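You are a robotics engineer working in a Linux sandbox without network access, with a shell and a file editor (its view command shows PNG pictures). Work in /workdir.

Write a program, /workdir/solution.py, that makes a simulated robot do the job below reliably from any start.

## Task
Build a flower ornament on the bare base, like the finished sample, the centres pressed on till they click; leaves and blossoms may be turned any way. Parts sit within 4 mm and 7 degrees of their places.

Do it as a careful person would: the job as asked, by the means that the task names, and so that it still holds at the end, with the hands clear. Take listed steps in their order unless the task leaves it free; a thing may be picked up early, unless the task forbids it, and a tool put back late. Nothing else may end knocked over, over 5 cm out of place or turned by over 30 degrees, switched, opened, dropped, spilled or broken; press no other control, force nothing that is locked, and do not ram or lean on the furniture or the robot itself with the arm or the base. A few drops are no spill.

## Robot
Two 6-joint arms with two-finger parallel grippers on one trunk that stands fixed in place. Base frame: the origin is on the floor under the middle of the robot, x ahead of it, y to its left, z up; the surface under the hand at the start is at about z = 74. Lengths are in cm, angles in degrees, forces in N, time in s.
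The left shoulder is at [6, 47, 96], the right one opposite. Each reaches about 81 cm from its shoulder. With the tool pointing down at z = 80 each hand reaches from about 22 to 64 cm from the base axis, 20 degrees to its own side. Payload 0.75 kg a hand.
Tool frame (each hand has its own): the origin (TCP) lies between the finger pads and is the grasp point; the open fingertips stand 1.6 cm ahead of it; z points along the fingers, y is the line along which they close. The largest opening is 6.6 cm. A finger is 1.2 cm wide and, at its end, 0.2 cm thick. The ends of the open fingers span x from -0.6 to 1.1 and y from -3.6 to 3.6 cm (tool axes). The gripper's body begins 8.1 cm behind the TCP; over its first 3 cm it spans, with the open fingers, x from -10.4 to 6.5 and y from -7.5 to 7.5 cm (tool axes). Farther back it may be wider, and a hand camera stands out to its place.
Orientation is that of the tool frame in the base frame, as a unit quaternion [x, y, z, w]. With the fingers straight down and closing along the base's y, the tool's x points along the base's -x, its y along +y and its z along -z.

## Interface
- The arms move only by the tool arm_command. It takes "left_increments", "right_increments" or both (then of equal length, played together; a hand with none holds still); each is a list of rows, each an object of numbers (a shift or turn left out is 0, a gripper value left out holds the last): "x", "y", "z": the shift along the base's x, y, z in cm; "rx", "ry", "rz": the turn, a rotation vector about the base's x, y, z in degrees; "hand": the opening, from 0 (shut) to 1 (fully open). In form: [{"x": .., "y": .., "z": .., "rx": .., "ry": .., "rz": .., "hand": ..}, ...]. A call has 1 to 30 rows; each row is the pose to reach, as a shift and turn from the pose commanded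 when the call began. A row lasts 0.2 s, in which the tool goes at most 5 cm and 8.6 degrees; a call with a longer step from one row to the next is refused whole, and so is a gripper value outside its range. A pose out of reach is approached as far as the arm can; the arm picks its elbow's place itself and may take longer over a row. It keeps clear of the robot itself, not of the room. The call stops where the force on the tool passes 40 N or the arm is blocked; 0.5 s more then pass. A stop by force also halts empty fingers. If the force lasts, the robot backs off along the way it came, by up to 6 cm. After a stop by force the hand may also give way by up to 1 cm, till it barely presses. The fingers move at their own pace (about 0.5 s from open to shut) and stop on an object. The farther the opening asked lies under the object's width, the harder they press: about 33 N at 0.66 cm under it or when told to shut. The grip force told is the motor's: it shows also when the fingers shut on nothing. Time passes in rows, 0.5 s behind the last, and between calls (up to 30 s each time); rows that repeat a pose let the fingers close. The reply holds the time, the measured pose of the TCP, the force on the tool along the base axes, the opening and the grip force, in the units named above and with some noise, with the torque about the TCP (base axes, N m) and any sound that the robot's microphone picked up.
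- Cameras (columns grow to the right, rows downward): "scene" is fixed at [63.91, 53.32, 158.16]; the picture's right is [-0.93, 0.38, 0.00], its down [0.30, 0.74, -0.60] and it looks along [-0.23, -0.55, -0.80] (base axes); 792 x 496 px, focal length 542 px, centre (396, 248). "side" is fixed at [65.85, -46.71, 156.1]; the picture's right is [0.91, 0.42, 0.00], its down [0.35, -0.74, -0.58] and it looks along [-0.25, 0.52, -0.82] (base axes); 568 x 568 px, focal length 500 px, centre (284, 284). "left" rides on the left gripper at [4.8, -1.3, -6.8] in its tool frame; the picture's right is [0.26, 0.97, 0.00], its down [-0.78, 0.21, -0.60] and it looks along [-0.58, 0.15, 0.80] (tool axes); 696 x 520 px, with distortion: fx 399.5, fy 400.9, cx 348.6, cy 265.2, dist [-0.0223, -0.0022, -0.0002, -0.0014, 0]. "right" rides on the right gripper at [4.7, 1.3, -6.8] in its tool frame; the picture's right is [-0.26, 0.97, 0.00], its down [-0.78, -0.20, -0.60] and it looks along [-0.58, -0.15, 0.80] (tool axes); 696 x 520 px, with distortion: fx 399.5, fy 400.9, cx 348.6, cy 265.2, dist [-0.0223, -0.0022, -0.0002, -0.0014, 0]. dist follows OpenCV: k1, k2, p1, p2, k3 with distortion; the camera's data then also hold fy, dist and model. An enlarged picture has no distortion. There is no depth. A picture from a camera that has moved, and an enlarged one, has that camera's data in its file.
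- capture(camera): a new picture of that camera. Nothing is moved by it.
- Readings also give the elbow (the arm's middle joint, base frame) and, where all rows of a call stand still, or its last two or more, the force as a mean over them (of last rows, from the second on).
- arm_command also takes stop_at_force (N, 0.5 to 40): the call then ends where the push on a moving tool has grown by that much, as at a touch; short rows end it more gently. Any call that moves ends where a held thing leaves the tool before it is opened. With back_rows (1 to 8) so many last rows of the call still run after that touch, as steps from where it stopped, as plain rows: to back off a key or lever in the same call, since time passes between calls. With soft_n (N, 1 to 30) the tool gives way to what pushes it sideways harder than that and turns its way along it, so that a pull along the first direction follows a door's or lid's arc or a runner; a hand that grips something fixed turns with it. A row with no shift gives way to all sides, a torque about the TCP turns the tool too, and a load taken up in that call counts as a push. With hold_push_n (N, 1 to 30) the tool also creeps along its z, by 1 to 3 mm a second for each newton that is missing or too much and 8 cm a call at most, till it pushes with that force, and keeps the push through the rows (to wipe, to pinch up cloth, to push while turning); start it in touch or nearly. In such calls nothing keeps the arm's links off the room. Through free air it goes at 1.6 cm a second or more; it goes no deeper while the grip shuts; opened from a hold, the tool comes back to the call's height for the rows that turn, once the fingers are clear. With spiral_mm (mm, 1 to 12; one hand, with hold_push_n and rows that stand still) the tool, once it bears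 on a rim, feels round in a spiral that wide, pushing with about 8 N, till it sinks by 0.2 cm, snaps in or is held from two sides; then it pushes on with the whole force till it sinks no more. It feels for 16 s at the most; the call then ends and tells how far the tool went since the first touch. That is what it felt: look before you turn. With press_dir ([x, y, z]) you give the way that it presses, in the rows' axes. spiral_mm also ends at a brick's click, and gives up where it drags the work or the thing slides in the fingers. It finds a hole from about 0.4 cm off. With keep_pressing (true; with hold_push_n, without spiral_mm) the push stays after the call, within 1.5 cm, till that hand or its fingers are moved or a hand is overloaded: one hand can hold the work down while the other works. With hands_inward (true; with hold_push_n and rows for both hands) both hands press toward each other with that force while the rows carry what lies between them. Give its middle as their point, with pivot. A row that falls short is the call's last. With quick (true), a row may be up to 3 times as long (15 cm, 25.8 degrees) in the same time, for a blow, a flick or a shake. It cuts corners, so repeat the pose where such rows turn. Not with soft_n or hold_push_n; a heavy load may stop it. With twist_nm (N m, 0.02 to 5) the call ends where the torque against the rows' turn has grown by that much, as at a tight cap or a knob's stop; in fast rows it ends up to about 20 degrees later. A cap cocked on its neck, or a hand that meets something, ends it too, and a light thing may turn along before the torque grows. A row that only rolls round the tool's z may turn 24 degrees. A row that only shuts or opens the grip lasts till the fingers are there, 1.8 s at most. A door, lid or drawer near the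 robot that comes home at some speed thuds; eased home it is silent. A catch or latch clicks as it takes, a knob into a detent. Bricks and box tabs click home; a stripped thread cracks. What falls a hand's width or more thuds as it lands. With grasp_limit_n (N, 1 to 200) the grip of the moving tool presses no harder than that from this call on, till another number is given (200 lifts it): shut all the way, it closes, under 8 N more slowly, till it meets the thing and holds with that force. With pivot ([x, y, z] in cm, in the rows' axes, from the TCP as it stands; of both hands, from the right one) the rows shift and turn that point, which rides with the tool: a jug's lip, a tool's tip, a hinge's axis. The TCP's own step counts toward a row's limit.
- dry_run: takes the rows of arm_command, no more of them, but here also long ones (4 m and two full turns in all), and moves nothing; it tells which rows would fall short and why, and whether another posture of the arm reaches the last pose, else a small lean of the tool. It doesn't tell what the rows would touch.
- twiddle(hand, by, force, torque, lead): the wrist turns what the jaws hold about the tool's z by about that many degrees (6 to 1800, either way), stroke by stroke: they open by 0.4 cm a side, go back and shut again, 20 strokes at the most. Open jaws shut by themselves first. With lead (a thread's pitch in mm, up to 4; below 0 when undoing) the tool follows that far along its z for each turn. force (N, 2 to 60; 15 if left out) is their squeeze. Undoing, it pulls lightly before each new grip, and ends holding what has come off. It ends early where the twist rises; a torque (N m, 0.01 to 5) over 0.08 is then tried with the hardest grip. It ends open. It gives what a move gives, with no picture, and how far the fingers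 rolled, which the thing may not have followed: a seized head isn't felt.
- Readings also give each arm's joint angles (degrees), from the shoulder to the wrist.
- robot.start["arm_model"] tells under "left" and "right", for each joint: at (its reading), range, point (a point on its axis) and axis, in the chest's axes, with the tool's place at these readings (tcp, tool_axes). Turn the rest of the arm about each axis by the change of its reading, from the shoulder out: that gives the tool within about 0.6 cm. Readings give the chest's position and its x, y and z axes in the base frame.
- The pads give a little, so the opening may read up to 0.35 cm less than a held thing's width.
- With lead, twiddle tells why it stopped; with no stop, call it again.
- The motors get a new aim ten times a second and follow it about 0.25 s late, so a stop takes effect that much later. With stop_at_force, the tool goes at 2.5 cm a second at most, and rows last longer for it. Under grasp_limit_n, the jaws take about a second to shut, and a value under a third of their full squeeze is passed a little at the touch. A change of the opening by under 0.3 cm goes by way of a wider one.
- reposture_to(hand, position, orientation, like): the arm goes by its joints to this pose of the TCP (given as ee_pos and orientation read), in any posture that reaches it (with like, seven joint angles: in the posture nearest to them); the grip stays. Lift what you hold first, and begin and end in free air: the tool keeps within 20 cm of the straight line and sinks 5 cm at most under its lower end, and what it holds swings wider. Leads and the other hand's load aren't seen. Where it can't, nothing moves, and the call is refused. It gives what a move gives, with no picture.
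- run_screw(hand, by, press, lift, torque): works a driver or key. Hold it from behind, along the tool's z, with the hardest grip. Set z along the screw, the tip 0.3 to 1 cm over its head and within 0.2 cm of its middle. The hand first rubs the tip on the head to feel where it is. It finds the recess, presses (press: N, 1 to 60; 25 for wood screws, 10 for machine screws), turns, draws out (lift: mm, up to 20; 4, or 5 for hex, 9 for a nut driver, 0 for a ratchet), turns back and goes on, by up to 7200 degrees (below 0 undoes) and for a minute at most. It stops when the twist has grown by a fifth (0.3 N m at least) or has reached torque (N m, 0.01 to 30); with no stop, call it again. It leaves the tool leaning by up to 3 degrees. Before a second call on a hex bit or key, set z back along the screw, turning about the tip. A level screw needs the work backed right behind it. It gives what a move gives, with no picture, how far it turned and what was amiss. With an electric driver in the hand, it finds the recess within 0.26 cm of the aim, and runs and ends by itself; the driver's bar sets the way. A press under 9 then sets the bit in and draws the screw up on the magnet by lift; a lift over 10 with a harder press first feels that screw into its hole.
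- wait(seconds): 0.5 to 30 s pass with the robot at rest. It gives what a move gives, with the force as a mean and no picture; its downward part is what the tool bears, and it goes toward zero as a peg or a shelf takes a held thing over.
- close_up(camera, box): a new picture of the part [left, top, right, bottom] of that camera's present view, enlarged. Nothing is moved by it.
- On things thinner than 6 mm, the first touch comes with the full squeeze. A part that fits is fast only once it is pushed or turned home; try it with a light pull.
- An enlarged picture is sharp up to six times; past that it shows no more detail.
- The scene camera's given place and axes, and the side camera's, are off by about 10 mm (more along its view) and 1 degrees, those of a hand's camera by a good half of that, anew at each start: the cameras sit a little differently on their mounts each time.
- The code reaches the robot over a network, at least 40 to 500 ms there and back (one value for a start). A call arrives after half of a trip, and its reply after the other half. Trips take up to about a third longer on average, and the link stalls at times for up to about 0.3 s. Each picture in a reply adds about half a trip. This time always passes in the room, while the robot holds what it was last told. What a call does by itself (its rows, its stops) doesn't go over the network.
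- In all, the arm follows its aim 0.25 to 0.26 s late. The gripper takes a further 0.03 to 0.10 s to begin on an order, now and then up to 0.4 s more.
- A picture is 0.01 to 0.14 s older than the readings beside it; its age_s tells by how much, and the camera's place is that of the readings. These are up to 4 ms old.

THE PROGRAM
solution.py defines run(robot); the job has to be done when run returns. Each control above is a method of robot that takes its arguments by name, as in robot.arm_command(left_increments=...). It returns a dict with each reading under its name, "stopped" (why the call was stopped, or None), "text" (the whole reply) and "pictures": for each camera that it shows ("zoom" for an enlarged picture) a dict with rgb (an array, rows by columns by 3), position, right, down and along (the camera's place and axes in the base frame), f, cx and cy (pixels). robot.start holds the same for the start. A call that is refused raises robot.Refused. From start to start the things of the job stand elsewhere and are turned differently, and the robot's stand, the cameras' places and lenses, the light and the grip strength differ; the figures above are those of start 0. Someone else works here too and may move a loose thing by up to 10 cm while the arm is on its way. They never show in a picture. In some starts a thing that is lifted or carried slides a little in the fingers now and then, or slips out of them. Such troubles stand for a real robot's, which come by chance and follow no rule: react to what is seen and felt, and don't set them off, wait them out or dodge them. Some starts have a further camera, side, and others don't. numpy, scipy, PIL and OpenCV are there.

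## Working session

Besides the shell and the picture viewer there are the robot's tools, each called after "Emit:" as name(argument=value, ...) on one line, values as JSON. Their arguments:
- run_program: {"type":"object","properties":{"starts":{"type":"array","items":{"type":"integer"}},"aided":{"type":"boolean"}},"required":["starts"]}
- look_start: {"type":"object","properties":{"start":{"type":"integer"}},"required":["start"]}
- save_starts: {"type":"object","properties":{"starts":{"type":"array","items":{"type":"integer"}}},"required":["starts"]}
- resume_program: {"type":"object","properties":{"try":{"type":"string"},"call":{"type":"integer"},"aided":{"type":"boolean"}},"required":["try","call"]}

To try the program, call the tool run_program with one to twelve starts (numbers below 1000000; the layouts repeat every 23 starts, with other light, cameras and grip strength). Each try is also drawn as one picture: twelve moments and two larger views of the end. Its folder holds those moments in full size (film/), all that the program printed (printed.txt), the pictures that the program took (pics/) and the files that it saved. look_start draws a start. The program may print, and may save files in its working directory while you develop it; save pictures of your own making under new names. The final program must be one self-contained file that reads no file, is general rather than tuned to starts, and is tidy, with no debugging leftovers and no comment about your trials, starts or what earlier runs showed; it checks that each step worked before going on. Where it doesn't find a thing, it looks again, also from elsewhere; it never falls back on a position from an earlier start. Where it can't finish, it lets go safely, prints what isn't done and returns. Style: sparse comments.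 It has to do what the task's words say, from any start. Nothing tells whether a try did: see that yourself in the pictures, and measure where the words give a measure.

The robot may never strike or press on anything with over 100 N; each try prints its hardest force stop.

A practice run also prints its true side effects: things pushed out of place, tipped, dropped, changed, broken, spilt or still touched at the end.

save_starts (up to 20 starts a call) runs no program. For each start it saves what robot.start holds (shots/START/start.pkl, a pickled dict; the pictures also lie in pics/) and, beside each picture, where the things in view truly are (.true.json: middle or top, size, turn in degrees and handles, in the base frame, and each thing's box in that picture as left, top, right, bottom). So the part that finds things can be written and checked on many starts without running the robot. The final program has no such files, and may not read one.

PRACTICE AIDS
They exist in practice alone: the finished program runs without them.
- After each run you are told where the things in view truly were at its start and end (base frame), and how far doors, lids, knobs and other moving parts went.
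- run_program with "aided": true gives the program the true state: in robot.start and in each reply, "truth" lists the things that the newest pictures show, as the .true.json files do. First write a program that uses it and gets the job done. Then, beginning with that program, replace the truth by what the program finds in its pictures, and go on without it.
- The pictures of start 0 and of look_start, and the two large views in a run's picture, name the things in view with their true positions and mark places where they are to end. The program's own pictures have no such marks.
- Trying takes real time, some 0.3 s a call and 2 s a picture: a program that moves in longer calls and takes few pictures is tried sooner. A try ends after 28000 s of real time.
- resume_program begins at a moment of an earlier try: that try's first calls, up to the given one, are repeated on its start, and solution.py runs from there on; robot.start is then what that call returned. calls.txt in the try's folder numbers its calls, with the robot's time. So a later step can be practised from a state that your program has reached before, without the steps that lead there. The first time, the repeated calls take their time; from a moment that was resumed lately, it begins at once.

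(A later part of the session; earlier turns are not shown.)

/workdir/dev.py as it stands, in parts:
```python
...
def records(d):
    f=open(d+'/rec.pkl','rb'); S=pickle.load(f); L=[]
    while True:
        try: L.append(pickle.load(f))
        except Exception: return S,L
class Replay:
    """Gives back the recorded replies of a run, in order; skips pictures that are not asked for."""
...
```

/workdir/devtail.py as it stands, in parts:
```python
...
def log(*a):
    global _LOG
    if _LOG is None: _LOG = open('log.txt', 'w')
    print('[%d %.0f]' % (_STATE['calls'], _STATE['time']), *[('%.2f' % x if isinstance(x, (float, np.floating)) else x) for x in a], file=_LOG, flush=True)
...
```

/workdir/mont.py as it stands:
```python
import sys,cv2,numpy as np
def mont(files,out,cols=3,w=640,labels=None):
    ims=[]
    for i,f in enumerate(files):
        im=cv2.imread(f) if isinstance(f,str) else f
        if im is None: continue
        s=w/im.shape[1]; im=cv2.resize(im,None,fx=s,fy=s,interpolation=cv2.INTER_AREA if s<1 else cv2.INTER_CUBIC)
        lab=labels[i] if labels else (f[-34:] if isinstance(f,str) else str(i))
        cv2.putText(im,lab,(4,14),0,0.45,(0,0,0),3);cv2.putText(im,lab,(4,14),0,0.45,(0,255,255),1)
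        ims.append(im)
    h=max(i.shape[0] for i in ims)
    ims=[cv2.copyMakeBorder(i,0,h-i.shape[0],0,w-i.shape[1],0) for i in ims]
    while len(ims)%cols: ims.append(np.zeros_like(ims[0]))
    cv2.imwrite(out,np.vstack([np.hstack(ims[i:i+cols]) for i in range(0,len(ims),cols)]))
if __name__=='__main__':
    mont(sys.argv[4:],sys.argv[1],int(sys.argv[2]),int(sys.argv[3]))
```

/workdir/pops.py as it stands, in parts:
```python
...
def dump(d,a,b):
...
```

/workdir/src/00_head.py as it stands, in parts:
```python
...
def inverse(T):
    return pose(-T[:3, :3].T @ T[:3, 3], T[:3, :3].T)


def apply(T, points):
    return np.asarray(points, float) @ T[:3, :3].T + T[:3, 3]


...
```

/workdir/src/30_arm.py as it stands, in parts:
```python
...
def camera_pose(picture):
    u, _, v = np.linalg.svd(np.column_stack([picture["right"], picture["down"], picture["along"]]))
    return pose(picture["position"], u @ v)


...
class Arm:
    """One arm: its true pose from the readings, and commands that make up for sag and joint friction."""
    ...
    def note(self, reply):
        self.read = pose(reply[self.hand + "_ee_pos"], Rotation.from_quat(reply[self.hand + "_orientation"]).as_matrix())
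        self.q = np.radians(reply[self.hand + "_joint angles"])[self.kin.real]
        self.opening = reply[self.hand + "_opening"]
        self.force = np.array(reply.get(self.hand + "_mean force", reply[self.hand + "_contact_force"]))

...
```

```bash
cd /workdir && cat > t31.py <<'EOF'
from dev import *
import re
rows=[]
for d in sorted(glob.glob('runs/02[1-57-9]_*')+glob.glob('runs/03*_*')):
    if not os.path.exists(d+'/log.txt') or not os.path.exists(d+'/rec.pkl'): continue
    L=open(d+'/log.txt').read().splitlines(); S,R=records(d)
    idx=[i for i,l in enumerate(L) if ' MOVE ' in l]+[len(L)]
    for a,b in zip(idx,idx[1:]):
        m=re.match(r'\[(\d+) (\d+)\] MOVE the (.*?) \[(.*?)\] (\S+) (\w+) \((.*)\) (\S+) to (.*)',L[a])
        if not m or m.group(9).startswith('[') and 'stem' not in m.group(3): continue
        dips=[l for l in L[a:b] if '  dip ' in l]
        if not dips: continue
        c=int(re.match(r'\[(\d+)',dips[0]).group(1)); q=R[c-1][2][m.group(6)+'_joint angles']
        tries=sum('dip -0.50' in l for l in dips)
        kind=m.group(3).split()[-1]
        rows.append((kind,float(m.group(8)),q[3]-11.3,q[1],abs(q[4]),q[5],tries,d[5:],float(m.group(5))))
pickle.dump(rows,open('t31.pkl','wb'))
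for kind in ('stem','heart','leaf','blossom','centre'):
    r=[x for x in rows if x[0]==kind]; print(kind,len(r),'mean tries %.2f'%np.mean([x[6] for x in r]))
    for lo,hi in ((0,30),(30,40),(40,50),(50,65),(65,85),(85,170)):
        t=[x[6] for x in r if lo<=x[2]<hi]
        if t: print('   elbow',lo,hi,len(t),'%.2f'%np.mean(t),sorted(t)[-8:])
    for lo,hi in ((-10,20),(20,30),(30,40),(40,50),(50,90)):
        t=[x[6] for x in r if lo<=x[1]<hi]
        if t: print('   tilt',lo,hi,len(t),'%.2f'%np.mean(t),sorted(t)[-8:])
for x in rows:
    if x[6]>=4: print(x)
EOF
python3 t31.py
```

```text
stem 103 mean tries 5.02
   elbow 0 30 4 2.75 [1, 1, 2, 7]
   elbow 30 40 6 7.50 [2, 3, 3, 4, 7, 26]
   elbow 40 50 21 6.33 [7, 8, 9, 9, 11, 11, 19, 22]
   elbow 50 65 46 4.28 [7, 8, 9, 9, 9, 10, 12, 25]
   elbow 65 85 17 5.00 [5, 5, 5, 5, 7, 8, 9, 19]
   elbow 85 170 9 5.11 [1, 2, 2, 2, 3, 7, 12, 16]
   tilt 20 30 15 3.13 [2, 2, 2, 2, 5, 5, 5, 16]
   tilt 30 40 48 4.69 [8, 8, 9, 9, 9, 12, 19, 19]
   tilt 40 50 16 6.19 [7, 9, 9, 9, 10, 11, 11, 22]
   tilt 50 90 24 6.08 [7, 7, 7, 7, 8, 12, 25, 26]
heart 49 mean tries 2.29
   elbow 0 30 3 1.33 [1, 1, 2]
   elbow 30 40 5 2.40 [1, 1, 1, 4, 5]
   elbow 40 50 19 3.05 [1, 2, 3, 3, 5, 10, 10, 13]
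   elbow 50 65 15 1.73 [1, 2, 2, 2, 2, 3, 3, 4]
   elbow 65 85 5 1.60 [1, 1, 1, 1, 4]
   elbow 85 170 2 2.00 [1, 3]
   tilt -10 20 15 2.80 [1, 1, 2, 2, 4, 5, 10, 10]
   tilt 20 30 26 2.15 [3, 3, 3, 3, 3, 4, 4, 13]
   tilt 30 40 8 1.75 [1, 1, 1, 1, 1, 2, 2, 5]
leaf 97 mean tries 1.18
   elbow 30 40 5 1.20 [1, 1, 1, 1, 2]
   elbow 40 50 25 1.12 [1, 1, 1, 1, 1, 2, 2, 2]
   elbow 50 65 50 1.20 [1, 1, 1, 1, 1, 2, 3, 8]
   elbow 65 85 16 1.19 [1, 1, 1, 1, 1, 1, 2, 3]
   elbow 85 170 1 1.00 [1]
   tilt -10 20 20 1.10 [1, 1, 1, 1, 1, 1, 1, 3]
   tilt 20 30 45 1.13 [1, 1, 1, 2, 2, 2, 2, 3]
   tilt 30 40 23 1.35 [1, 1, 1, 1, 1, 1, 2, 8]
   tilt 40 50 9 1.11 [1, 1, 1, 1, 1, 1, 1, 2]
blossom 96 mean tries 1.26
   elbow 30 40 1 1.00 [1]
   elbow 40 50 28 1.57 [2, 2, 2, 2, 2, 2, 3, 9]
   elbow 50 65 48 1.17 [1, 2, 2, 2, 2, 2, 2, 3]
   elbow 65 85 17 1.06 [1, 1, 1, 1, 1, 1, 1, 2]
   elbow 85 170 2 1.00 [1, 1]
   tilt -10 20 4 1.00 [1, 1, 1, 1]
   tilt 20 30 50 1.16 [1, 2, 2, 2, 2, 2, 2, 3]
   tilt 30 40 36 1.36 [1, 1, 1, 2, 2, 2, 3, 9]
   tilt 40 50 6 1.67 [1, 1, 2, 2, 2, 2]
centre 93 mean tries 1.15
   elbow 0 30 3 1.33 [1, 1, 2]
   elbow 30 40 2 1.00 [1, 1]
   elbow 40 50 27 1.11 [1, 1, 1, 1, 1, 1, 2, 3]
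   elbow 50 65 41 1.12 [1, 1, 1, 1, 1, 2, 3, 3]
   elbow 65 85 19 1.26 [1, 1, 1, 1, 1, 2, 2, 4]
   elbow 85 170 1 1.00 [1]
   tilt -10 20 1 1.00 [1]
   tilt 20 30 47 1.21 [1, 1, 2, 2, 2, 3, 3, 4]
   tilt 30 40 29 1.10 [1, 1, 1, 1, 1, 1, 2, 3]
   tilt 40 50 16 1.06 [1, 1, 1, 1, 1, 1, 1, 2]
('stem', 47.0, 46.7, 53.3, 47.7, 52.5, 11, '022_start11', -0.92)
('stem', 38.0, 45.0, 49.3, 4.8, 38.3, 19, '022_start11', -0.08)
('stem', 27.0, 106.5, 13.8, 73.8, 22.6, 16, '022_start12', -0.15)
('stem', 38.0, 80.10000000000001, 33.0, 41.1, 25.7, 5, '022_start13', -0.27)
('stem', 47.0, 60.2, 41.4, 53.1, 73.6, 10, '022_start13', -0.84)
('stem', 38.0, 64.60000000000001, 34.5, 18.5, 36.3, 12, '022_start13', -0.04)
('stem', 38.0, 72.5, 36.8, 31.2, 25.8, 7, '022_start14', -0.22)
('stem', 38.0, 53.3, 43.1, 12.6, 33.6, 9, '022_start14', -0.0)
('stem', 38.0, 84.2, 23.1, 27.7, 26.2, 5, '022_start14', -0.08)
('stem', 27.0, 81.9, 26.4, 10.6, 35.5, 5, '022_start15', -0.08)
('stem', 38.0, 47.099999999999994, 46.4, 1.0, 38.2, 4, '022_start15', -0.04)
('stem', 47.0, 48.599999999999994, 52.2, 28.7, 24.1, 9, '022_start16', -0.21)
('stem', 38.0, 72.0, 35.5, 34.0, 30.1, 4, '022_start16', -0.07)
('stem', 55.0, 30.499999999999996, 59.0, 5.5, 24.3, 7, '022_start16', -1.4)
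('stem', 47.0, 48.599999999999994, 51.5, 14.1, 24.5, 7, '022_start17', -0.24)
('heart', 10.0, 37.3, 55.3, 2.4, 71.3, 5, '022_start20', -0.68)
('stem', 27.0, 58.60000000000001, 39.9, 27.5, 54.6, 5, '022_start20', -0.1)
('stem', 55.0, 40.0, 54.5, 25.7, 20.1, 8, '022_start20', -0.94)
('stem', 47.0, 52.5, 50.2, 28.0, 20.4, 9, '022_start21', -0.3)
('stem', 38.0, 53.8, 40.0, 25.3, 39.9, 7, '022_start21', -0.1)
('stem', 38.0, 79.10000000000001, 33.8, 37.3, 25.6, 4, '022_start22', -0.28)
('stem', 55.0, 57.5, 45.4, 59.0, 79.3, 5, '022_start22', -0.68)
('stem', 38.0, 52.5, 45.6, 10.9, 32.9, 5, '022_start7', -0.0)
('stem', 55.0, 56.60000000000001, 46.2, 55.0, 77.7, 5, '022_start7', -0.85)
('stem', 47.0, 73.10000000000001, 32.6, 45.4, 24.3, 9, '022_start7', -0.24)
('stem', 63.0, 43.0, 58.9, 74.4, 50.6, 7, '023_start20', -1.04)
('stem', 38.0, 60.2, 41.6, 12.3, 30.3, 5, '025_start19', -0.01)
('stem', 63.0, 112.5, 20.0, 0.3, -27.3, 12, '025_start19', -1.96)
('heart', 37.0, 43.900000000000006, 55.8, 1.6, 33.5, 5, '025_start23', -0.78)
('stem', 47.0, 48.599999999999994, 52.0, 33.3, 27.7, 11, '025_start23', -0.21)
('stem', 55.0, 31.499999999999996, 59.3, 18.5, 24.0, 26, '025_start23', -1.15)
('stem', 68.0, 94.4, 31.3, 0.9, -22.1, 7, '025_start23', -0.39)
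('stem', 38.0, 54.0, 40.5, 24.5, 40.1, 4, '025_start23', -0.07)
('heart', 26.0, 70.8, 40.0, 0.6, 32.5, 4, '025_start27', -0.65)
('stem', 47.0, 50.3, 51.1, 25.6, 25.1, 4, '025_start27', -0.21)
('stem', 27.0, 63.2, 37.5, 10.9, 42.8, 5, '025_start27', -0.09)
('stem', 38.0, 55.5, 39.8, 20.6, 40.0, 7, '025_start27', -0.09)
('heart', 26.0, 46.7, 52.0, 21.4, 80.5, 13, '025_start30', -0.3)
('stem', 38.0, 53.7, 47.3, 40.5, 63.9, 8, '025_start30', -0.25)
('stem', 38.0, 51.599999999999994, 46.2, 15.3, 34.1, 9, '025_start30', -0.01)
('stem', 55.0, 57.7, 45.6, 55.4, 76.7, 6, '025_start30', -0.83)
('stem', 38.0, 78.4, 34.4, 35.4, 21.8, 19, '025_start32', -0.28)
('stem', 38.0, 48.599999999999994, 43.4, 2.0, 40.1, 7, '025_start32', -0.07)
('blossom', 32.0, 48.8, 38.9, 3.3, 45.5, 9, '025_start32', -0.16)
('stem', 47.0, 47.099999999999994, 52.8, 46.7, 50.9, 22, '025_start34', -0.96)
('stem', 38.0, 45.599999999999994, 49.3, 0.8, 36.9, 9, '025_start34', -0.12)
('stem', 55.0, 41.2, 52.2, 33.3, 25.0, 4, '025_start34', -0.75)
('stem', 38.0, 55.2, 44.0, 10.3, 32.0, 4, '025_start35', -0.02)
('stem', 38.0, 74.5, 29.0, 11.4, 28.4, 5, '025_start35', -0.01)
('heart', 26.0, 30.499999999999996, 60.7, 2.0, 52.2, 4, '025_start40', -2.23)
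('heart', 19.0, 56.8, 46.1, 15.8, 53.5, 4, '025_start40', -0.04)
('stem', 55.0, 27.7, 60.0, 3.9, 27.9, 7, '025_start40', -1.51)
('stem', 38.0, 50.5, 42.0, 22.8, 43.6, 7, '025_start40', -0.09)
('stem', 55.0, 33.8, 57.5, 42.7, 30.5, 4, '025_start43', -0.94)
('leaf', 37.0, 56.7, 35.8, 18.5, 42.1, 8, '025_start43', -1.72)
('heart', 19.0, 42.3, 53.9, 11.0, 87.8, 10, '025_start44', -0.17)
('stem', 38.0, 70.2, 35.7, 31.1, 28.5, 5, '025_start44', -0.06)
('stem', 38.0, 50.2, 42.5, 7.3, 37.6, 5, '025_start44', -0.11)
('heart', 10.0, 45.900000000000006, 50.8, 7.0, 80.7, 10, '025_start45', -0.46)
('stem', 38.0, 79.3, 33.8, 37.3, 25.2, 8, '025_start45', -0.29)
('stem', 38.0, 49.400000000000006, 46.7, 2.5, 35.9, 5, '025_start45', -0.01)
('stem', 55.0, 57.400000000000006, 45.6, 58.7, 78.9, 25, '025_start45', -0.7)
('centre', 26.0, 65.2, 31.0, 20.9, 59.8, 4, '025_start45', -0.01)
```

```bash
cd /workdir && python3 - <<'EOF'
import re
def seg(d,pat,k=0):
    L=open('runs/%s/log.txt'%d).read().splitlines()
    idx=[i for i,l in enumerate(L) if ' MOVE ' in l]+[len(L)]
    S=[L[a:b] for a,b in zip(idx,idx[1:]) if 'stem [' in L[a] and sum('dip -0.50' in l for l in L[a:b])==pat]
    for l in S[k]:
        if 'sight' in l: print(re.sub(r'\s+',' ',l)[:190])
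        elif 'dip' in l or 'MOVE' in l or 'hold' in l: print(re.sub(r'\s+',' ',l)[:130])
seg('025_start32',19)
EOF
```

```text
[160 298] MOVE the 9.6 cm stem [35.14 13.88 74.81] -0.28 right (84, 0.0, 0.0) 38 to the 9.6 cm stem
[170 326] hold 1.04 [ 0.13 0.09 0.08 0.71 -1.56 -0.02] [0.9]
[172 331] hold 1.04 [-0.03 -0.01 0.01 0.08 0.18 0.22] [0.89]
[173 331] sight right [ 0.92 11.94] 6.45 [1.] [35.12] True off [-0.04 -0.47 4.14] hand [-0. -0. 0. 0.02 -0.01 0.16] lean [0. 0.]
[174 331] sight scene [ 0.98 15.03] 6.62 [1.] [46.38] True off [ 0.02 -0.5 4.16] hand [-0.02 -0.07 0.01 -1.08 0.41 -0.92] lean [0. 0.]
[175 331] sight side [1. 4.56] 4.56 [1.] [35.87] True off [-0.02 -0.49 4.2 ] hand [-0.02 -0.03 0.04 -1.09 0.45 -0.44] lean [0. 0.]
[176 335] dip 0.65 [-0.26 0.1 0.99] trim [-0.09 -0.22 -0.29] [0.1 1.1 1.7]
[177 335] sight right [ 0.91 11.82] 6.45 [1.] [32.49] True off [-0.28 0.24 2.97] hand [ 0.01 0.03 -0.04 0.93 -0.3 0.36] lean [0. 0.]
[178 335] sight scene [ 0.99 14.67] 6.64 [1.] [42.74] True off [-0.23 0.2 3. ] hand [-0.01 -0.02 -0.02 -0.27 0.18 2.37] lean [0. 0.]
[179 335] sight side [1. 4.57] 4.57 [1.] [30.93] True off [-0.24 0.2 3.02] hand [-0.01 -0.01 -0. -0.37 0.19 2.39] lean [0. 0.]
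[180 338] dip 0.50 [0.16 0.13 0.36] trim [-0.16 -0.13 -0.22] [ 0.6 -0.7 1.3]
[181 340] dip -0.50 [-0.24 0.21 0.07] trim [-0.16 -0.13 -0.22] [-0.4 -1.7 6.1]
[182 343] dip 0.60 [0.01 0.04 0.57] trim [-0.19 -0.12 -0.21] [-0.7 0.6 1.8]
[183 343] sight right [ 0.92 11.64] 6.00 [1.] [28.78] True off [ 0.17 -0.01 2.55] hand [-0.09 -0.2 -0.03 -1.05 0.58 -0.38] lean [0. 0.]
[184 343] sight scene [ 0.96 14.37] 6.46 [1.] [42.28] True off [ 0.2 -0.02 2.56] hand [-0.1 -0.23 -0.03 -1.86 0.89 -1.37] lean [0. 0.]
[185 343] sight side [1. 5.94] 5.03 [1.] [26.84] True off [ 0.16 -0.01 2.58] hand [-0.09 -0.19 -0.01 -1.84 0.89 -2.49] lean [0. 0.]
[186 346] dip 0.50 [-0.11 0.08 0.58] trim [-0.24 -0.18 -0.26] [0.8 0.4 1.2]
[187 349] dip -0.50 [-0.21 0.13 -0.01] trim [-0.24 -0.18 -0.26] [-1.8 -1.5 6.2]
[188 351] dip 0.60 [0.04 0.04 0.63] trim [-0.26 -0.16 -0.27] [0.6 0.1 1.2]
[189 351] sight right [ 0.92 11.75] 6.04 [1.] [29.38] True off [0.01 0.15 2.64] hand [ 0.01 0.06 -0.02 1.23 -0.3 0.22] lean [0. 0.]
[190 351] sight scene [ 0.99 14.6 ] 6.61 [1.] [42.51] True off [0.04 0.15 2.65] hand [ 0. 0.03 -0.02 0.59 -0.07 -1.82] lean [0. 0.]
[191 351] sight side [1. 4.84] 4.76 [1.] [27.22] True off [0.01 0.16 2.68] hand [ 0.01 0.06 0. 0.63 -0.06 -0.91] lean [0. 0.]
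[192 354] dip 0.50 [-0.1 -0.1 0.42] trim [-0.21 -0.21 -0.23] [-0.4 -0.4 0.9]
[193 357] dip -0.50 [-0.08 -0.04 -0.26] trim [-0.21 -0.21 -0.23] [0.2 1.2 0.9]
[194 359] dip 0.60 [ 0.06 -0.21 0.53] trim [-0.09 -0.18 -0.19] [-0.6 0.2 1.5]
[195 359] sight right [ 0.92 11.9 ] 6.46 [1.] [27.09] True off [-0.07 0.03 2.56] hand [ 0.08 0.18 -0.02 2.39 -1.02 0.54] lean [0. 0.]
[196 359] sight scene [ 0.99 14.61] 6.70 [1.] [42.81] True off [-0.03 0.01 2.59] hand [ 0.07 0.15 0. 1.53 -0.72 1.67] lean [0. 0.]
[197 359] sight side [1. 4.38] 4.38 [1.] [27.3] True off [-0.05 0.01 2.6 ] hand [ 0.07 0.16 0.02 1.51 -0.71 1.58] lean [0. 0.]
[198 363] dip 0.50 [0. 0.19 0.53] trim [-0.19 -0.17 -0.2 ] [0.3 0.2 1.2]
[199 365] dip -0.50 [-0.23 0.1 0.06] trim [-0.19 -0.17 -0.2 ] [-1.8 -1.8 6.3]
[200 368] dip 0.60 [0.11 0.08 0.58] trim [-0.24 -0.11 -0.19] [-0.7 0.5 0.7]
[201 368] sight right [ 0.92 11.94] 6.36 [1.] [25.98] True off [0.11 0.16 2.56] hand [-0.02 -0. -0.03 0.83 -0.15 -0.25] lean [0. 0.]
[202 368] sight scene [ 0.97 14.97] 6.61 [1.] [42.46] True off [0.15 0.13 2.57] hand [-0.03 -0.04 -0.02 -0.19 0.23 -1.77] lean [0. 0.]
[203 368] sight side [1. 4.95] 4.87 [1.] [27.03] True off [0.14 0.14 2.59] hand [-0.03 -0.03 -0.01 -0.22 0.24 -1.12] lean [0. 0.]
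[204 371] dip 0.50 [-0.12 0.03 0.54] trim [-0.25 -0.18 -0.21] [0.3 0.4 1. ]
[205 374] dip -0.50 [-0.08 -0.07 -0.09] trim [-0.25 -0.18 -0.21] [-1.4 -1.9 5.4]
[206 376] dip 0.60 [-0.08 -0.06 0.66] trim [-0.22 -0.22 -0.25] [ 0.3 -0.2 0.9]
[207 376] sight right [ 0.91 12.35] 6.77 [1.] [26.62] True off [-0.18 0.15 2.69] hand [ 0.05 0.19 -0.02 2.53 -0.76 0.42] lean [0. 0.]
[208 376] sight scene [ 0.99 14.59] 6.69 [1.] [42.56] True off [-0.15 0.12 2.72] hand [ 0.04 0.15 0. 1.36 -0.39 1.91] lean [0. 0.]
[209 376] sight side [1. 4.46] 4.46 [1.] [27.93] True off [-0.15 0.12 2.72] hand [ 0.04 0.15 0.01 1.33 -0.39 2.09] lean [0. 0.]
[210 380] dip 0.50 [0.16 0.07 0.49] trim [-0.25 -0.14 -0.24] [0.5 0. 1. ]
[211 382] dip -0.50 [-0.02 0.32 0.07] trim [-0.25 -0.14 -0.24] [-0.7 -1.3 5.1]
[212 384] dip 0.60 [-0. -0.03 0.59] trim [-0.24 -0.14 -0.24] [0.5 0.7 0.7]
[213 384] sight right [ 0.92 12.25] 6.83 [1.] [30.39] True off [0.01 0.07 2.61] hand [-0.01 0.01 -0.02 0.98 -0.24 -0.3 ] lean [0. 0.]
[214 384] sight scene [ 0.98 15.13] 6.70 [1.] [42.45] True off [0.05 0.04 2.65] hand [-0.02 -0.03 0.01 -0.2 0.2 -1.43] lean [0. 0.]
[215 384] sight side [1. 5.15] 5.00 [1.] [27.69] True off [0.05 0.04 2.65] hand [-0.02 -0.03 0.01 -0.22 0.2 -1.01] lean [0. 0.]
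[216 388] dip 0.50 [-0.19 -0.09 0.5 ] trim [-0.19 -0.25 -0.24] [-0.5 -0.5 1.4]
[217 391] dip -0.50 [-0.39 0.1 0.06] trim [-0.19 -0.25 -0.24] [-1.9 -2.3 6.7]
[218 393] dip 0.60 [0.1 0.06 0.7 ] trim [-0.22 -0.19 -0.3 ] [0.3 0.4 1. ]
[221 398] hold 1.04 [ 0.01 0.05 -0.03 1.3 -0.44 0.21] [0.93]
[222 398] sight right [ 0.94 12.45] 6.75 [1.] [19.17] True off [-0.14 0.37 4.19] hand [-0. -0. 0.01 0.27 -0.1 0.1 ] lean [0. 0.]
[223 398] sight scene [ 0.97 14.18] 6.77 [1.] [45.42] True off [-0.06 0.37 4.19] hand [ 0. -0.01 -0.01 -0.6 0.11 -0.64] lean [0. 0.]
[224 398] sight side [0.98 7.79] 6.25 [1.] [27.4] True off [-0.12 0.38 4.19] hand [ 0. -0.01 -0. -0.41 0.02 -0.6 ] lean [0. 0.]
[225 401] dip 0.65 [ 0.02 -0.15 0.62] trim [0.13 0.01 0.03] [ 0.6 -0.2 1.4]
[226 401] sight right [ 0.94 12.52] 6.82 [1.] [17.8] True off [0.02 0.01 2.61] hand [-0.01 -0.02 0.02 0.3 0. -0.07] lean [0. 0.]
[227 401] sight scene [ 0.99 13.67] 6.55 [1.] [42.88] True off [0.01 0. 2.62] hand [-0.01 -0.02 -0.01 -0.3 0.12 -1.3 ] lean [0. 0.]
[228 401] sight side [0.97 7.84] 6.32 [1.] [22.62] True off [0.05 0. 2.59] hand [-0. -0. -0.03 -0.38 0.15 -1.29] lean [0. 0.]
[229 405] dip 0.50 [-0.06 -0.14 0.59] trim [ 0.2 -0.02 -0.02] [ 0.6 -0.5 0.4]
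[230 407] dip -0.50 [-0.29 -0.03 0.01] trim [ 0.2 -0.02 -0.02] [-2. -2.1 5.3]
[231 410] dip 0.60 [-0.14 -0.01 0.57] trim [ 0.21 -0.1 -0. ] [-1.1 -0.7 0.5]
[232 410] sight right [ 0.93 12.45] 6.82 [1.] [17.9] True off [-0.16 0.15 2.61] hand [-0.01 -0.01 0.04 0.69 -0.11 0.3 ] lean [0. 0.]
[233 410] sight scene [ 0.99 14.26] 6.63 [1.] [42.27] True off [-0.14 0.14 2.62] hand [-0. -0.01 0.02 0.02 0.02 -0.84] lean [0. 0.]
[234 410] sight side [0.97 7.77] 6.25 [1.] [22.96] True off [-0.15 0.15 2.62] hand [-0. -0.01 0.02 0.04 -0.01 -1.05] lean [0. 0.]
[235 413] dip 0.50 [ 0.22 -0.3 0.23] trim [0.37 0.02 0.14] [-4.2 -3.4 0.8]
[236 416] dip -0.50 [-0.13 0.3 0.05] trim [0.37 0.02 0.14] [ 0. -1.2 5. ]
[237 418] dip 0.60 [-0.02 0.21 0.8 ] trim [0.26 0.01 0.03] [1. 1. 1.8]
[238 418] sight right [ 0.93 12.52] 6.82 [1.] [18.25] True off [-0.05 0.36 2.84] hand [-0. -0. 0.02 0.66 -0.11 0.46] lean [0. 0.]
[239 418] sight scene [ 0.99 13.85] 6.59 [1.] [42.47] True off [0. 0.36 2.87] hand [-0. -0.01 0.01 -0.17 0.05 -0.75] lean [0. 0.]
[240 418] sight side [0.98 7.74] 6.28 [1.] [23.96] True off [-0.02 0.36 2.87] hand [-0. -0.01 0.01 -0.11 0.02 -0.57] lean [0. 0.]
[241 421] dip 0.50 [-0.02 -0.01 0.44] trim [ 0.26 -0. 0.07] [-2. -0.4 -0.3]
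[242 424] dip -0.50 [-0.08 0.09 0.03] trim [ 0.26 -0. 0.07] [ 0.5 -1.9 5.2]
[243 426] dip 0.60 [-0.06 0.16 0.84] trim [ 0.17 -0.04 -0.07] [1. 0.3 0.1]
[244 426] sight right [ 0.95 12.52] 6.82 [1.] [19.] True off [-0.12 0.33 2.87] hand [ 0. 0. 0.01 0.76 -0.16 0.55] lean [0. 0.]
[245 426] sight scene [ 0.97 13.75] 6.59 [1.] [42.57] True off [-0.06 0.32 2.9 ] hand [ 0. -0.01 0. -0.12 -0.01 -0.61] lean [0. 0.]
[246 426] sight side [0.98 8.04] 6.26 [1.] [24.3] True off [-0.08 0.32 2.9 ] hand [ 0. -0. 0.01 -0.05 -0.06 -0.31] lean [0. 0.]
[247 429] dip 0.50 [-0.03 -0.11 0.29] trim [ 0.23 -0.05 0.04] [-1.4 -1.1 0.1]
[248 432] dip -0.50 [-0.18 0.16 0.03] trim [ 0.23 -0.05 0.04] [ 0.4 -1.3 7. ]
[249 434] dip 0.60 [0.01 0.15 0.65] trim [ 0.15 -0.04 0.02] [-0.7 -0.4 1. ]
[250 434] sight right [ 0.94 12.28] 6.92 [1.] [18.74] True off [-0.01 0.29 2.69] hand [-0.01 -0.02 0.01 0.66 0.02 -0.83] lean [0. 0.]
[251 434] sight scene [ 0.99 13.75] 6.54 [1.] [42.47] True off [0.06 0.28 2.72] hand [-0.01 -0.02 -0. -0.35 0.16 -1.69] lean [0. 0.]
[252 434] sight side [0.96 8.13] 6.30 [1.] [23.09] True off [0.04 0.28 2.73] hand [-0.01 -0.02 0.01 -0.29 0.12 -2.47] lean [0. 0.]
[253 438] dip 0.50 [-0.11 -0.06 0.53] trim [ 0.19 -0.11 -0.01] [1. 0.1 1.6]
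[254 440] dip -0.50 [ 0. -0.1 -0.08] trim [ 0.19 -0.11 -0.01] [-2.5 -1.8 4.9]
[255 442] dip 0.60 [0.21 0.03 0.4 ] trim [0.18 0.01 0.11] [-0.8 -0.8 1.3]
[256 442] sight right [ 0.96 12.35] 6.92 [1.] [19.86] True off [0.17 0.18 2.43] hand [-0.01 -0.01 0.01 0.73 0. -0.36] lean [0. 0.]
[257 442] sight scene [ 0.99 13.95] 6.56 [1.] [42.11] True off [0.22 0.18 2.47] hand [-0.01 -0.03 0.01 -0.09 0.01 -1.51] lean [0. 0.]
[258 442] sight side [0.94 8.14] 6.27 [1.] [21.29] True off [0.2 0.18 2.47] hand [-0. -0.02 0.01 -0.03 -0.01 -2.24] lean [0. 0.]
[259 446] dip 0.50 [0.04 0.08 0.52] trim [0.14 0.03 0.09] [1.1 0.5 0.8]
[260 448] dip -0.50 [-0. -0.07 -0.03] trim [0.14 0.03 0.09] [-2. -1.8 3.9]
[261 450] dip 0.60 [ 0.03 -0.01 0.57] trim [0.14 0.04 0.11] [-0.8 -0.1 0.6]
[262 450] sight right [ 0.94 12.44] 6.80 [1.] [21.33] True off [-0.04 0.15 2.61] hand [ 0. 0.01 0. 0.9 -0.02 -0.11] lean [0. 0.]
[263 450] sight scene [ 0.97 14.02] 6.55 [1.] [42.43] True off [0.02 0.14 2.65] hand [ 0. -0. -0. -0.4 0.03 -1.33] lean [0. 0.]
[264 450] sight side [0.8 8.37] 5.45 [1.] [22.64] True off [0.01 0.14 2.65] hand [ 0. -0. 0. -0.46 0.05 -1.79] lean [0. 0.]
[265 454] dip 0.50 [-0.12 -0.07 0.56] trim [ 0.18 -0.03 0.07] [-0.9 -0.7 0.3]
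[266 456] dip -0.50 [-0.28 0.18 0.05] trim [ 0.18 -0.03 0.07] [ 0.9 -0.5 5.3]
[267 459] dip 0.60 [ 0.04 -0.03 0.69] trim [ 0.2 -0. 0.03] [-0.8 -0.1 1.6]
[270 462] hold 1.04 [ 0.01 0.05 -0.02 1.38 -0.11 -0.05] [0.93]
[271 462] sight right [ 0.95 12.44] 6.81 [1.] [19.72] True off [-0.08 0.13 3.65] hand [ 0. -0.01 0.02 0.31 -0.06 0.04] lean [0. 0.]
[272 462] sight scene [ 0.96 14.3 ] 6.65 [1.] [45.07] True off [0.01 0.11 3.69] hand [ 0. -0.03 0.01 -0.54 -0.02 1.56] lean [0. 0.]
[273 462] sight side [0.99 7.55] 6.28 [1.] [26.64] True off [-0.04 0.12 3.7 ] hand [ 0. -0.02 0.01 -0.36 -0.07 1.43] lean [0. 0.]
[274 466] dip 0.65 [-0.06 -0.01 1.2 ] trim [ 0. -0.05 -0.47] [0.6 0. 0.9]
[275 466] sight right [ 0.94 12.52] 6.81 [1.] [17.9] True off [-0.1 0.16 3.2 ] hand [-0.01 0. 0. 0.5 0.05 -0.29] lean [0. 0.]
[276 466] sight scene [ 0.96 13.66] 6.62 [1.] [44.59] True off [-0.02 0.15 3.24] hand [-0.01 -0.02 -0.01 -0.35 0.1 0.71] lean [0. 0.]
[277 466] sight side [0.97 7.85] 6.26 [1.] [24.89] True off [-0.04 0.15 3.23] hand [-0.01 -0.02 -0.01 -0.26 0.07 0.77] lean [0. 0.]
[278 469] dip 0.50 [-0.06 0.02 0.47] trim [-0.01 -0.08 -0.45] [ 0.3 -0.3 1. ]
[279 471] dip -0.50 [-0.18 -0.07 0. ] trim [-0.01 -0.08 -0.45] [-0.8 -2.5 6.8]
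[280 474] dip 0.60 [ 0.06 -0.21 0.46] trim [ 0.11 -0.05 -0.38] [-1. -1.2 0.6]
[281 474] sight right [ 0.96 12.44] 6.88 [1.] [17.42] True off [ 0.04 -0.05 2.5 ] hand [-0. -0.01 0.01 0.37 -0.01 -0.47] lean [0. 0.]
[282 474] sight scene [ 1. 13.51] 6.55 [1.] [43.01] True off [ 0.09 -0.05 2.52] hand [-0. -0.02 -0. -0.22 0.01 -1.91] lean [0. 0.]
[283 474] sight side [1. 7.1] 6.19 [1.] [21.31] True off [ 0.07 -0.05 2.52] hand [ 0. -0.02 -0. -0.21 -0.01 -1.69] lean [0. 0.]
[284 477] dip 0.50 [-0.03 -0.08 0.63] trim [ 0.15 -0.07 -0.45] [ 0.1 -0.4 1.5]
[285 479] dip -0.50 [-0.08 -0.06 -0.06] trim [ 0.15 -0.07 -0.45] [-2.3 -3.9 5.7]
[286 482] dip 0.60 [ 0.11 -0.36 0.3 ] trim [ 0.35 -0.02 -0.29] [-3.6 -1.8 0.9]
[287 482] sight right [ 0.95 12.42] 6.87 [1.] [17.99] True off [ 0.1 -0.18 2.33] hand [-0.01 -0.01 0.01 0.49 0.04 -0.33] lean [0. 0.]
[288 482] sight scene [ 1. 13.49] 6.59 [1.] [42.9] True off [ 0.14 -0.19 2.36] hand [-0. -0.02 0. -0.14 0.02 -1.92] lean [0. 0.]
[289 482] sight side [1. 7.19] 6.22 [1.] [21.17] True off [ 0.11 -0.18 2.36] hand [ 0. -0.01 0.01 -0.08 -0.05 -1.82] lean [0. 0.]
[290 485] dip 0.50 [ 0.18 -0.08 0.46] trim [ 0.39 0.08 -0.26] [-2.5 -2. 0.8]
[291 488] dip -0.50 [-0.1 0.47 0.05] trim [ 0.39 0.08 -0.26] [ 0. -1.8 4. ]
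[292 490] dip 0.60 [-0.11 0.37 0.84] trim [ 0.18 0.03 -0.4 ] [0. 0.7 1. ]
[293 490] sight right [ 0.94 12.36] 6.88 [1.] [18.19] True off [-0.14 0.51 2.86] hand [-0.01 0.02 -0. 0.66 0.13 0.48] lean [0. 0.]
[294 490] sight scene [ 0.99 13.93] 6.58 [1.] [42.37] True off [-0.06 0.5 2.91] hand [-0.01 -0.01 -0.01 -0.19 0.12 2.24] lean [0. 0.]
[295 490] sight side [1. 7.27] 6.27 [1.] [23.39] True off [-0.08 0.51 2.91] hand [-0.01 0. -0. -0.14 0.1 2.09] lean [0. 0.]
[296 493] dip 0.50 [-0.06 0.21 0.55] trim [ 0.07 -0. -0.43] [ 0.6 -0.3 2.2]
[297 496] dip -0.50 [-0.18 0.22 0.05] trim [ 0.07 -0. -0.43] [-0.4 -1.6 6. ]
[298 498] dip 0.60 [-0.09 -0.01 0.56] trim [ 0.08 -0.05 -0.41] [0.6 0.3 0.6]
[299 498] sight right [ 0.99 12.35] 6.71 [1.] [17.67] True off [-0.1 0.15 2.56] hand [-0. -0. 0. 0.55 -0.02 -0.04] lean [0. 0.]
[300 498] sight scene [ 1. 14.1] 6.63 [1.] [42.46] True off [-0.04 0.14 2.59] hand [ 0. -0.01 -0.01 0.01 -0.04 1.35] lean [0. 0.]
[301 498] sight side [1. 7.16] 6.16 [1.] [21.98] True off [-0.05 0.14 2.6 ] hand [ 0. -0.01 -0.01 -0.02 -0.02 1.36] lean [0. 0.]
[302 501] dip 0.50 [-0.04 -0. 0.57] trim [ 0.08 -0.07 -0.45] [0.1 0.2 1. ]
[303 504] dip -0.50 [ 0.07 -0.16 -0.4 ] trim [ 0.08 -0.07 -0.45] [-0.2 0.2 0.7]
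[304 505] dip -1.60 [ 0.04 -0.22 -1.69] trim [ 0.08 -0.07 -0.45] [-2.3 -1.1 2.2]
[305 507] dip -2.35 [-0.01 -0.15 -2.14] trim [ 0.08 -0.07 -0.45] [-2.4 -2. 4.4]
```

```bash
cd /workdir && cat > t32.py <<'EOF'
from dev import *
R=Replay('runs/025_start32'); arm=Arm(R,'right')
tip=np.array([0.55,0,1.35])+5.9*np.array([np.sin(np.radians(38)),0,np.cos(np.radians(38))])
for i in range(226,266):
    name,kw,r=R.L[i-1]
    if name=='arm_command':
        arm.note(r); T=arm.read; print(i,name,apply(T,tip),np.degrees(arm.q),r['right_orientation'],r['time'])
    elif kw['camera']=='right':
        T=camera_pose(r['pictures']['zoom'])@inverse(arm.nominal_mount); print(i,'   picture ',apply(T,tip), [k for k in r if 'right' in k][:1])
EOF
python3 t32.py; sed -n 1,140p src/20_vision.py
```

```text
226    picture  [51.08 -8.44 76.77] []
229 arm_command [50.95 -8.31 76.85] [ 30.5  49.   61.5  36.9  63.8 -95.2] [0.786, -0.544, -0.221, -0.195] 404.9
230 arm_command [51.04 -8.09 76.27] [ 30.4  49.7  61.6  37.8  63.  -96.3] [0.784, -0.543, -0.223, -0.2] 407.4
231 arm_command [51.07 -8.23 76.83] [ 30.4  49.3  61.1  37.1  63.9 -95.3] [0.785, -0.544, -0.222, -0.197] 409.5
232    picture  [51.22 -8.25 76.78] []
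235 arm_command [50.77 -8.61 76.46] [ 30.2  49.9  60.5  36.7  65.3 -95.7] [0.79, -0.539, -0.226, -0.187] 413.2
236 arm_command [51.37 -8.27 76.3 ] [ 30.2  50.5  59.8  37.   64.3 -96. ] [0.789, -0.539, -0.221, -0.196] 415.5
237 arm_command [51.29 -8.37 77.05] [ 30.2  49.9  59.3  36.5  65.5 -95.2] [0.789, -0.539, -0.222, -0.193] 417.7
238    picture  [51.44 -8.35 77.01] []
241 arm_command [51.06 -8.35 76.66] [ 30.2  50.1  59.9  37.   65.4 -96.6] [0.793, -0.532, -0.224, -0.193] 421.2
242 arm_command [51.16 -8.29 76.25] [ 30.2  50.5  60.   37.1  64.7 -96.7] [0.792, -0.534, -0.224, -0.195] 423.6
243 arm_command [51.24 -8.3  77.07] [ 30.2  50.2  58.9  36.6  66.  -95.6] [0.792, -0.535, -0.224, -0.192] 425.8
244    picture  [51.4  -8.28 77.03] []
247 arm_command [50.95 -8.33 76.5 ] [ 30.2  50.5  59.5  37.   65.8 -96.5] [0.793, -0.532, -0.227, -0.191] 429.2
248 arm_command [51.21 -8.18 76.25] [ 30.1  50.7  59.6  37.6  65.  -97.4] [0.793, -0.53, -0.227, -0.197] 431.6
249 arm_command [51.22 -8.37 76.87] [ 30.1  50.4  58.8  36.6  66.2 -96.2] [0.793, -0.532, -0.225, -0.192] 433.8
250    picture  [51.38 -8.39 76.84] []
253 arm_command [51.02 -8.21 76.72] [ 30.1  51.4  57.3  36.8  68.  -98.2] [0.805, -0.513, -0.231, -0.189] 437.6
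254 arm_command [50.96 -8.34 76.1 ] [ 30.   51.6  58.3  37.2  67.1 -98.9] [0.804, -0.514, -0.23, -0.189] 439.9
255 arm_command [51.1  -8.54 76.58] [ 29.8  51.4  57.5  36.7  68.1 -98.1] [0.803, -0.516, -0.231, -0.187] 442.1
256    picture  [51.26 -8.53 76.55] []
259 arm_command [51.15 -8.33 76.69] [ 29.8  52.5  55.2  36.5  70.  -99.4] [0.814, -0.498, -0.233, -0.184] 445.8
260 arm_command [51.   -8.3  76.13] [ 29.9  53.1  55.3  36.7  69.8 -99.5] [0.813, -0.5, -0.236, -0.183] 448.1
261 arm_command [51.06 -8.32 76.74] [ 29.9  52.4  55.2  36.5  70.2 -99.1] [0.814, -0.499, -0.234, -0.184] 450.3
262    picture  [51.22 -8.3  76.72] []
265 arm_command [51.   -8.15 76.71] [  29.8   53.7   52.9   36.5   72.4 -100.2] [0.822, -0.485, -0.24, -0.18] 454.1


# ---------------------------------------------------------------- outline fitting

def doubt(shift, angle, about=(0, 0, 0)):
    """Covariance of a pose in its own axes, from deviations in cm and in degrees about a point."""
    root = np.diag(np.r_[np.broadcast_to(shift, 3), np.radians(np.broadcast_to(angle, 3))])
    root[:3, 3:] = np.cross(about, root[3:, 3:]).T
    return root @ root.T


def difference(A, B):
    D = inverse(A) @ B
    return np.r_[D[:3, 3], rotvec(D[:3, :3])]


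class Body:
    """A frame whose pose relative to its parent is uncertain (with a covariance) or given (without)."""

    def __init__(self, local, covariance=None, parent=None, shape=None, colour=None):
        self.local, self.prior = np.array(local), np.array(local)
        self.parent, self.shape, self.colour = parent, shape, colour
        self.covariance = self.spread = covariance

    @property
    def origin(self):
        return self

    @property
    def T(self):
        return self.local if self.parent is None else self.parent.T @ self.local

    def chain(self):
        return [self] + (self.parent.chain() if self.parent else [])

    def assume(self, local, covariance):
        self.local, self.prior, self.covariance = np.array(local), np.array(local), covariance


class Twin(Body):
    """A held part as one view saw it: the same place in the hand, wherever the hand has gone since."""
    origin = None
    local = property(lambda self: self.origin.local)
    covariance = property(lambda self: self.origin.covariance)

    def __init__(self, part):
        self.origin, self.parent, self.shape, self.colour = part, part.parent, part.shape, part.colour


class View:
    """An undistorted picture, seen from the body of its camera."""

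    def __init__(self, picture, camera, gain, blockers=()):
        self.camera, self.blockers = camera, list(blockers)
        self.f, self.centre = picture["f"], np.array([picture["cx"], picture["cy"]], float)
        self.picture, self.gain, self.cache = picture, np.float32(gain / 255), {}
        self.size = np.array(picture["rgb"].shape[1::-1])

    def balanced(self, burnt):
        """Without the colour cast, which glare has lost already; burnt: so has each channel that is at its limit."""
        raw = self.picture["rgb"].astype(np.float32)
        glare = np.maximum(ramp(raw.min(2, keepdims=True), 200, 250), burnt * ramp(raw, 246, 254))
        return cv2.GaussianBlur(raw * (self.gain + (self.gain.max() - self.gain) * glare), (0, 0), 0.8)

    @property
    def rgb(self):
        if "rgb" not in self.cache:
            self.cache["rgb"] = self.balanced(False)
        return self.cache["rgb"]

    @property
    def hsv(self):
        """Hue, saturation and value, each for both readings of the burnt channels."""
        if "hsv" not in self.cache:
            self.cache["hsv"] = np.stack([cv2.split(cv2.cvtColor(rgb, cv2.COLOR_RGB2HSV)) for rgb in (self.rgb, self.balanced(True))], 1)
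        return self.cache["hsv"]

    @property
    def feature(self):
        """Brightness and two colour contrasts, in which edges are sought."""
        if "feature" not in self.cache:
            r, g, b = cv2.split(np.sqrt(self.rgb + 0.02))
            self.cache["feature"] = cv2.merge([(r + g + b) / 3, 1.3 * (r - g), 0.9 * (g - b)])
        return self.cache["feature"]

    def project(self, points):
        local = apply(inverse(self.camera.T), points)
        depth = local[..., 2]
        return self.centre + self.f * local[..., :2] / np.maximum(depth, 0.1)[..., None], depth

    def rays(self, uv):
        xy = (np.asarray(uv, float) - self.centre) / self.f
        return np.concatenate([xy, np.ones_like(xy[..., :1])], -1) @ self.camera.T[:3, :3].T

    def on_plane(self, uv, height):
        origin, rays = self.camera.T[:3, 3], self.rays(uv)
        return origin + rays * ((height - origin[2]) / np.minimum(rays[..., 2], -1e-3))[..., None]

    def inside(self, uv, margin=0):
        return np.all((uv >= margin) & (uv <= self.size - 1 - margin), -1)

    def likeness(self, colour):
        """How well each pixel matches a colour, from 0 to 1."""
        if colour not in self.cache:
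            h, s, v = self.hsv
            if colour == "white":
                m = ramp(s, 0.34, 0.22) * ramp(v, 0.25, 0.45)
            elif colour == "dark":
                m = ramp(v, 0.9, 0.1)
            elif colour == "glare":
                m = ramp(self.picture["rgb"].max(2)[None].astype(np.float32), 215, 235)
            else:
                low, high, dull, vivid = COLOURS[colour]
                off = np.abs(wrap(h - (low + high) / 2)) - (high - low) / 2
                m = ramp(off, 8 + 30 * ramp(v, 0.3, 0.15) * (colour == "green"), 0) * ramp(s, dull, vivid) * ramp(s * v, 0.02, 0.05)
            self.cache[colour] = m.max(0).astype(np.float32)
        return self.cache[colour]

    def edges(self, shrink):
        """Edge strength across eight directions, in a picture made smaller."""
        if shrink not in self.cache:
            small = cv2.resize(self.feature, None, fx=1 / shrink, fy=1 / shrink, interpolation=cv2.INTER_AREA)
            gx, gy = (cv2.Sobel(small, cv2.CV_32F, *d) / 4 for d in ((1, 0), (0, 1)))
            total = np.sqrt((gx * gx + gy * gy).sum(2))
            maps = []
            for a in np.arange(8) * np.pi / 8:
                across = np.linalg.norm(gx * np.float32(np.cos(a)) + gy * np.float32(np.sin(a)), axis=2)
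                maps.append(cv2.GaussianBlur((across / (total + 1e-6)) ** 6 * total / (total + 0.05), (0, 0), 0.8))
            self.cache[shrink] = np.array(maps)
        return self.cache[shrink]


def ramp(x, zero, one):
    return np.clip((x - zero) / (one - zero), 0, 1)


def pick_pixels(image, uv):
    uv = uv.astype(np.float32)
    return cv2.remap(image, uv[..., 0], uv[..., 1], cv2.INTER_LINEAR, borderMode=cv2.BORDER_REPLICATE)
```

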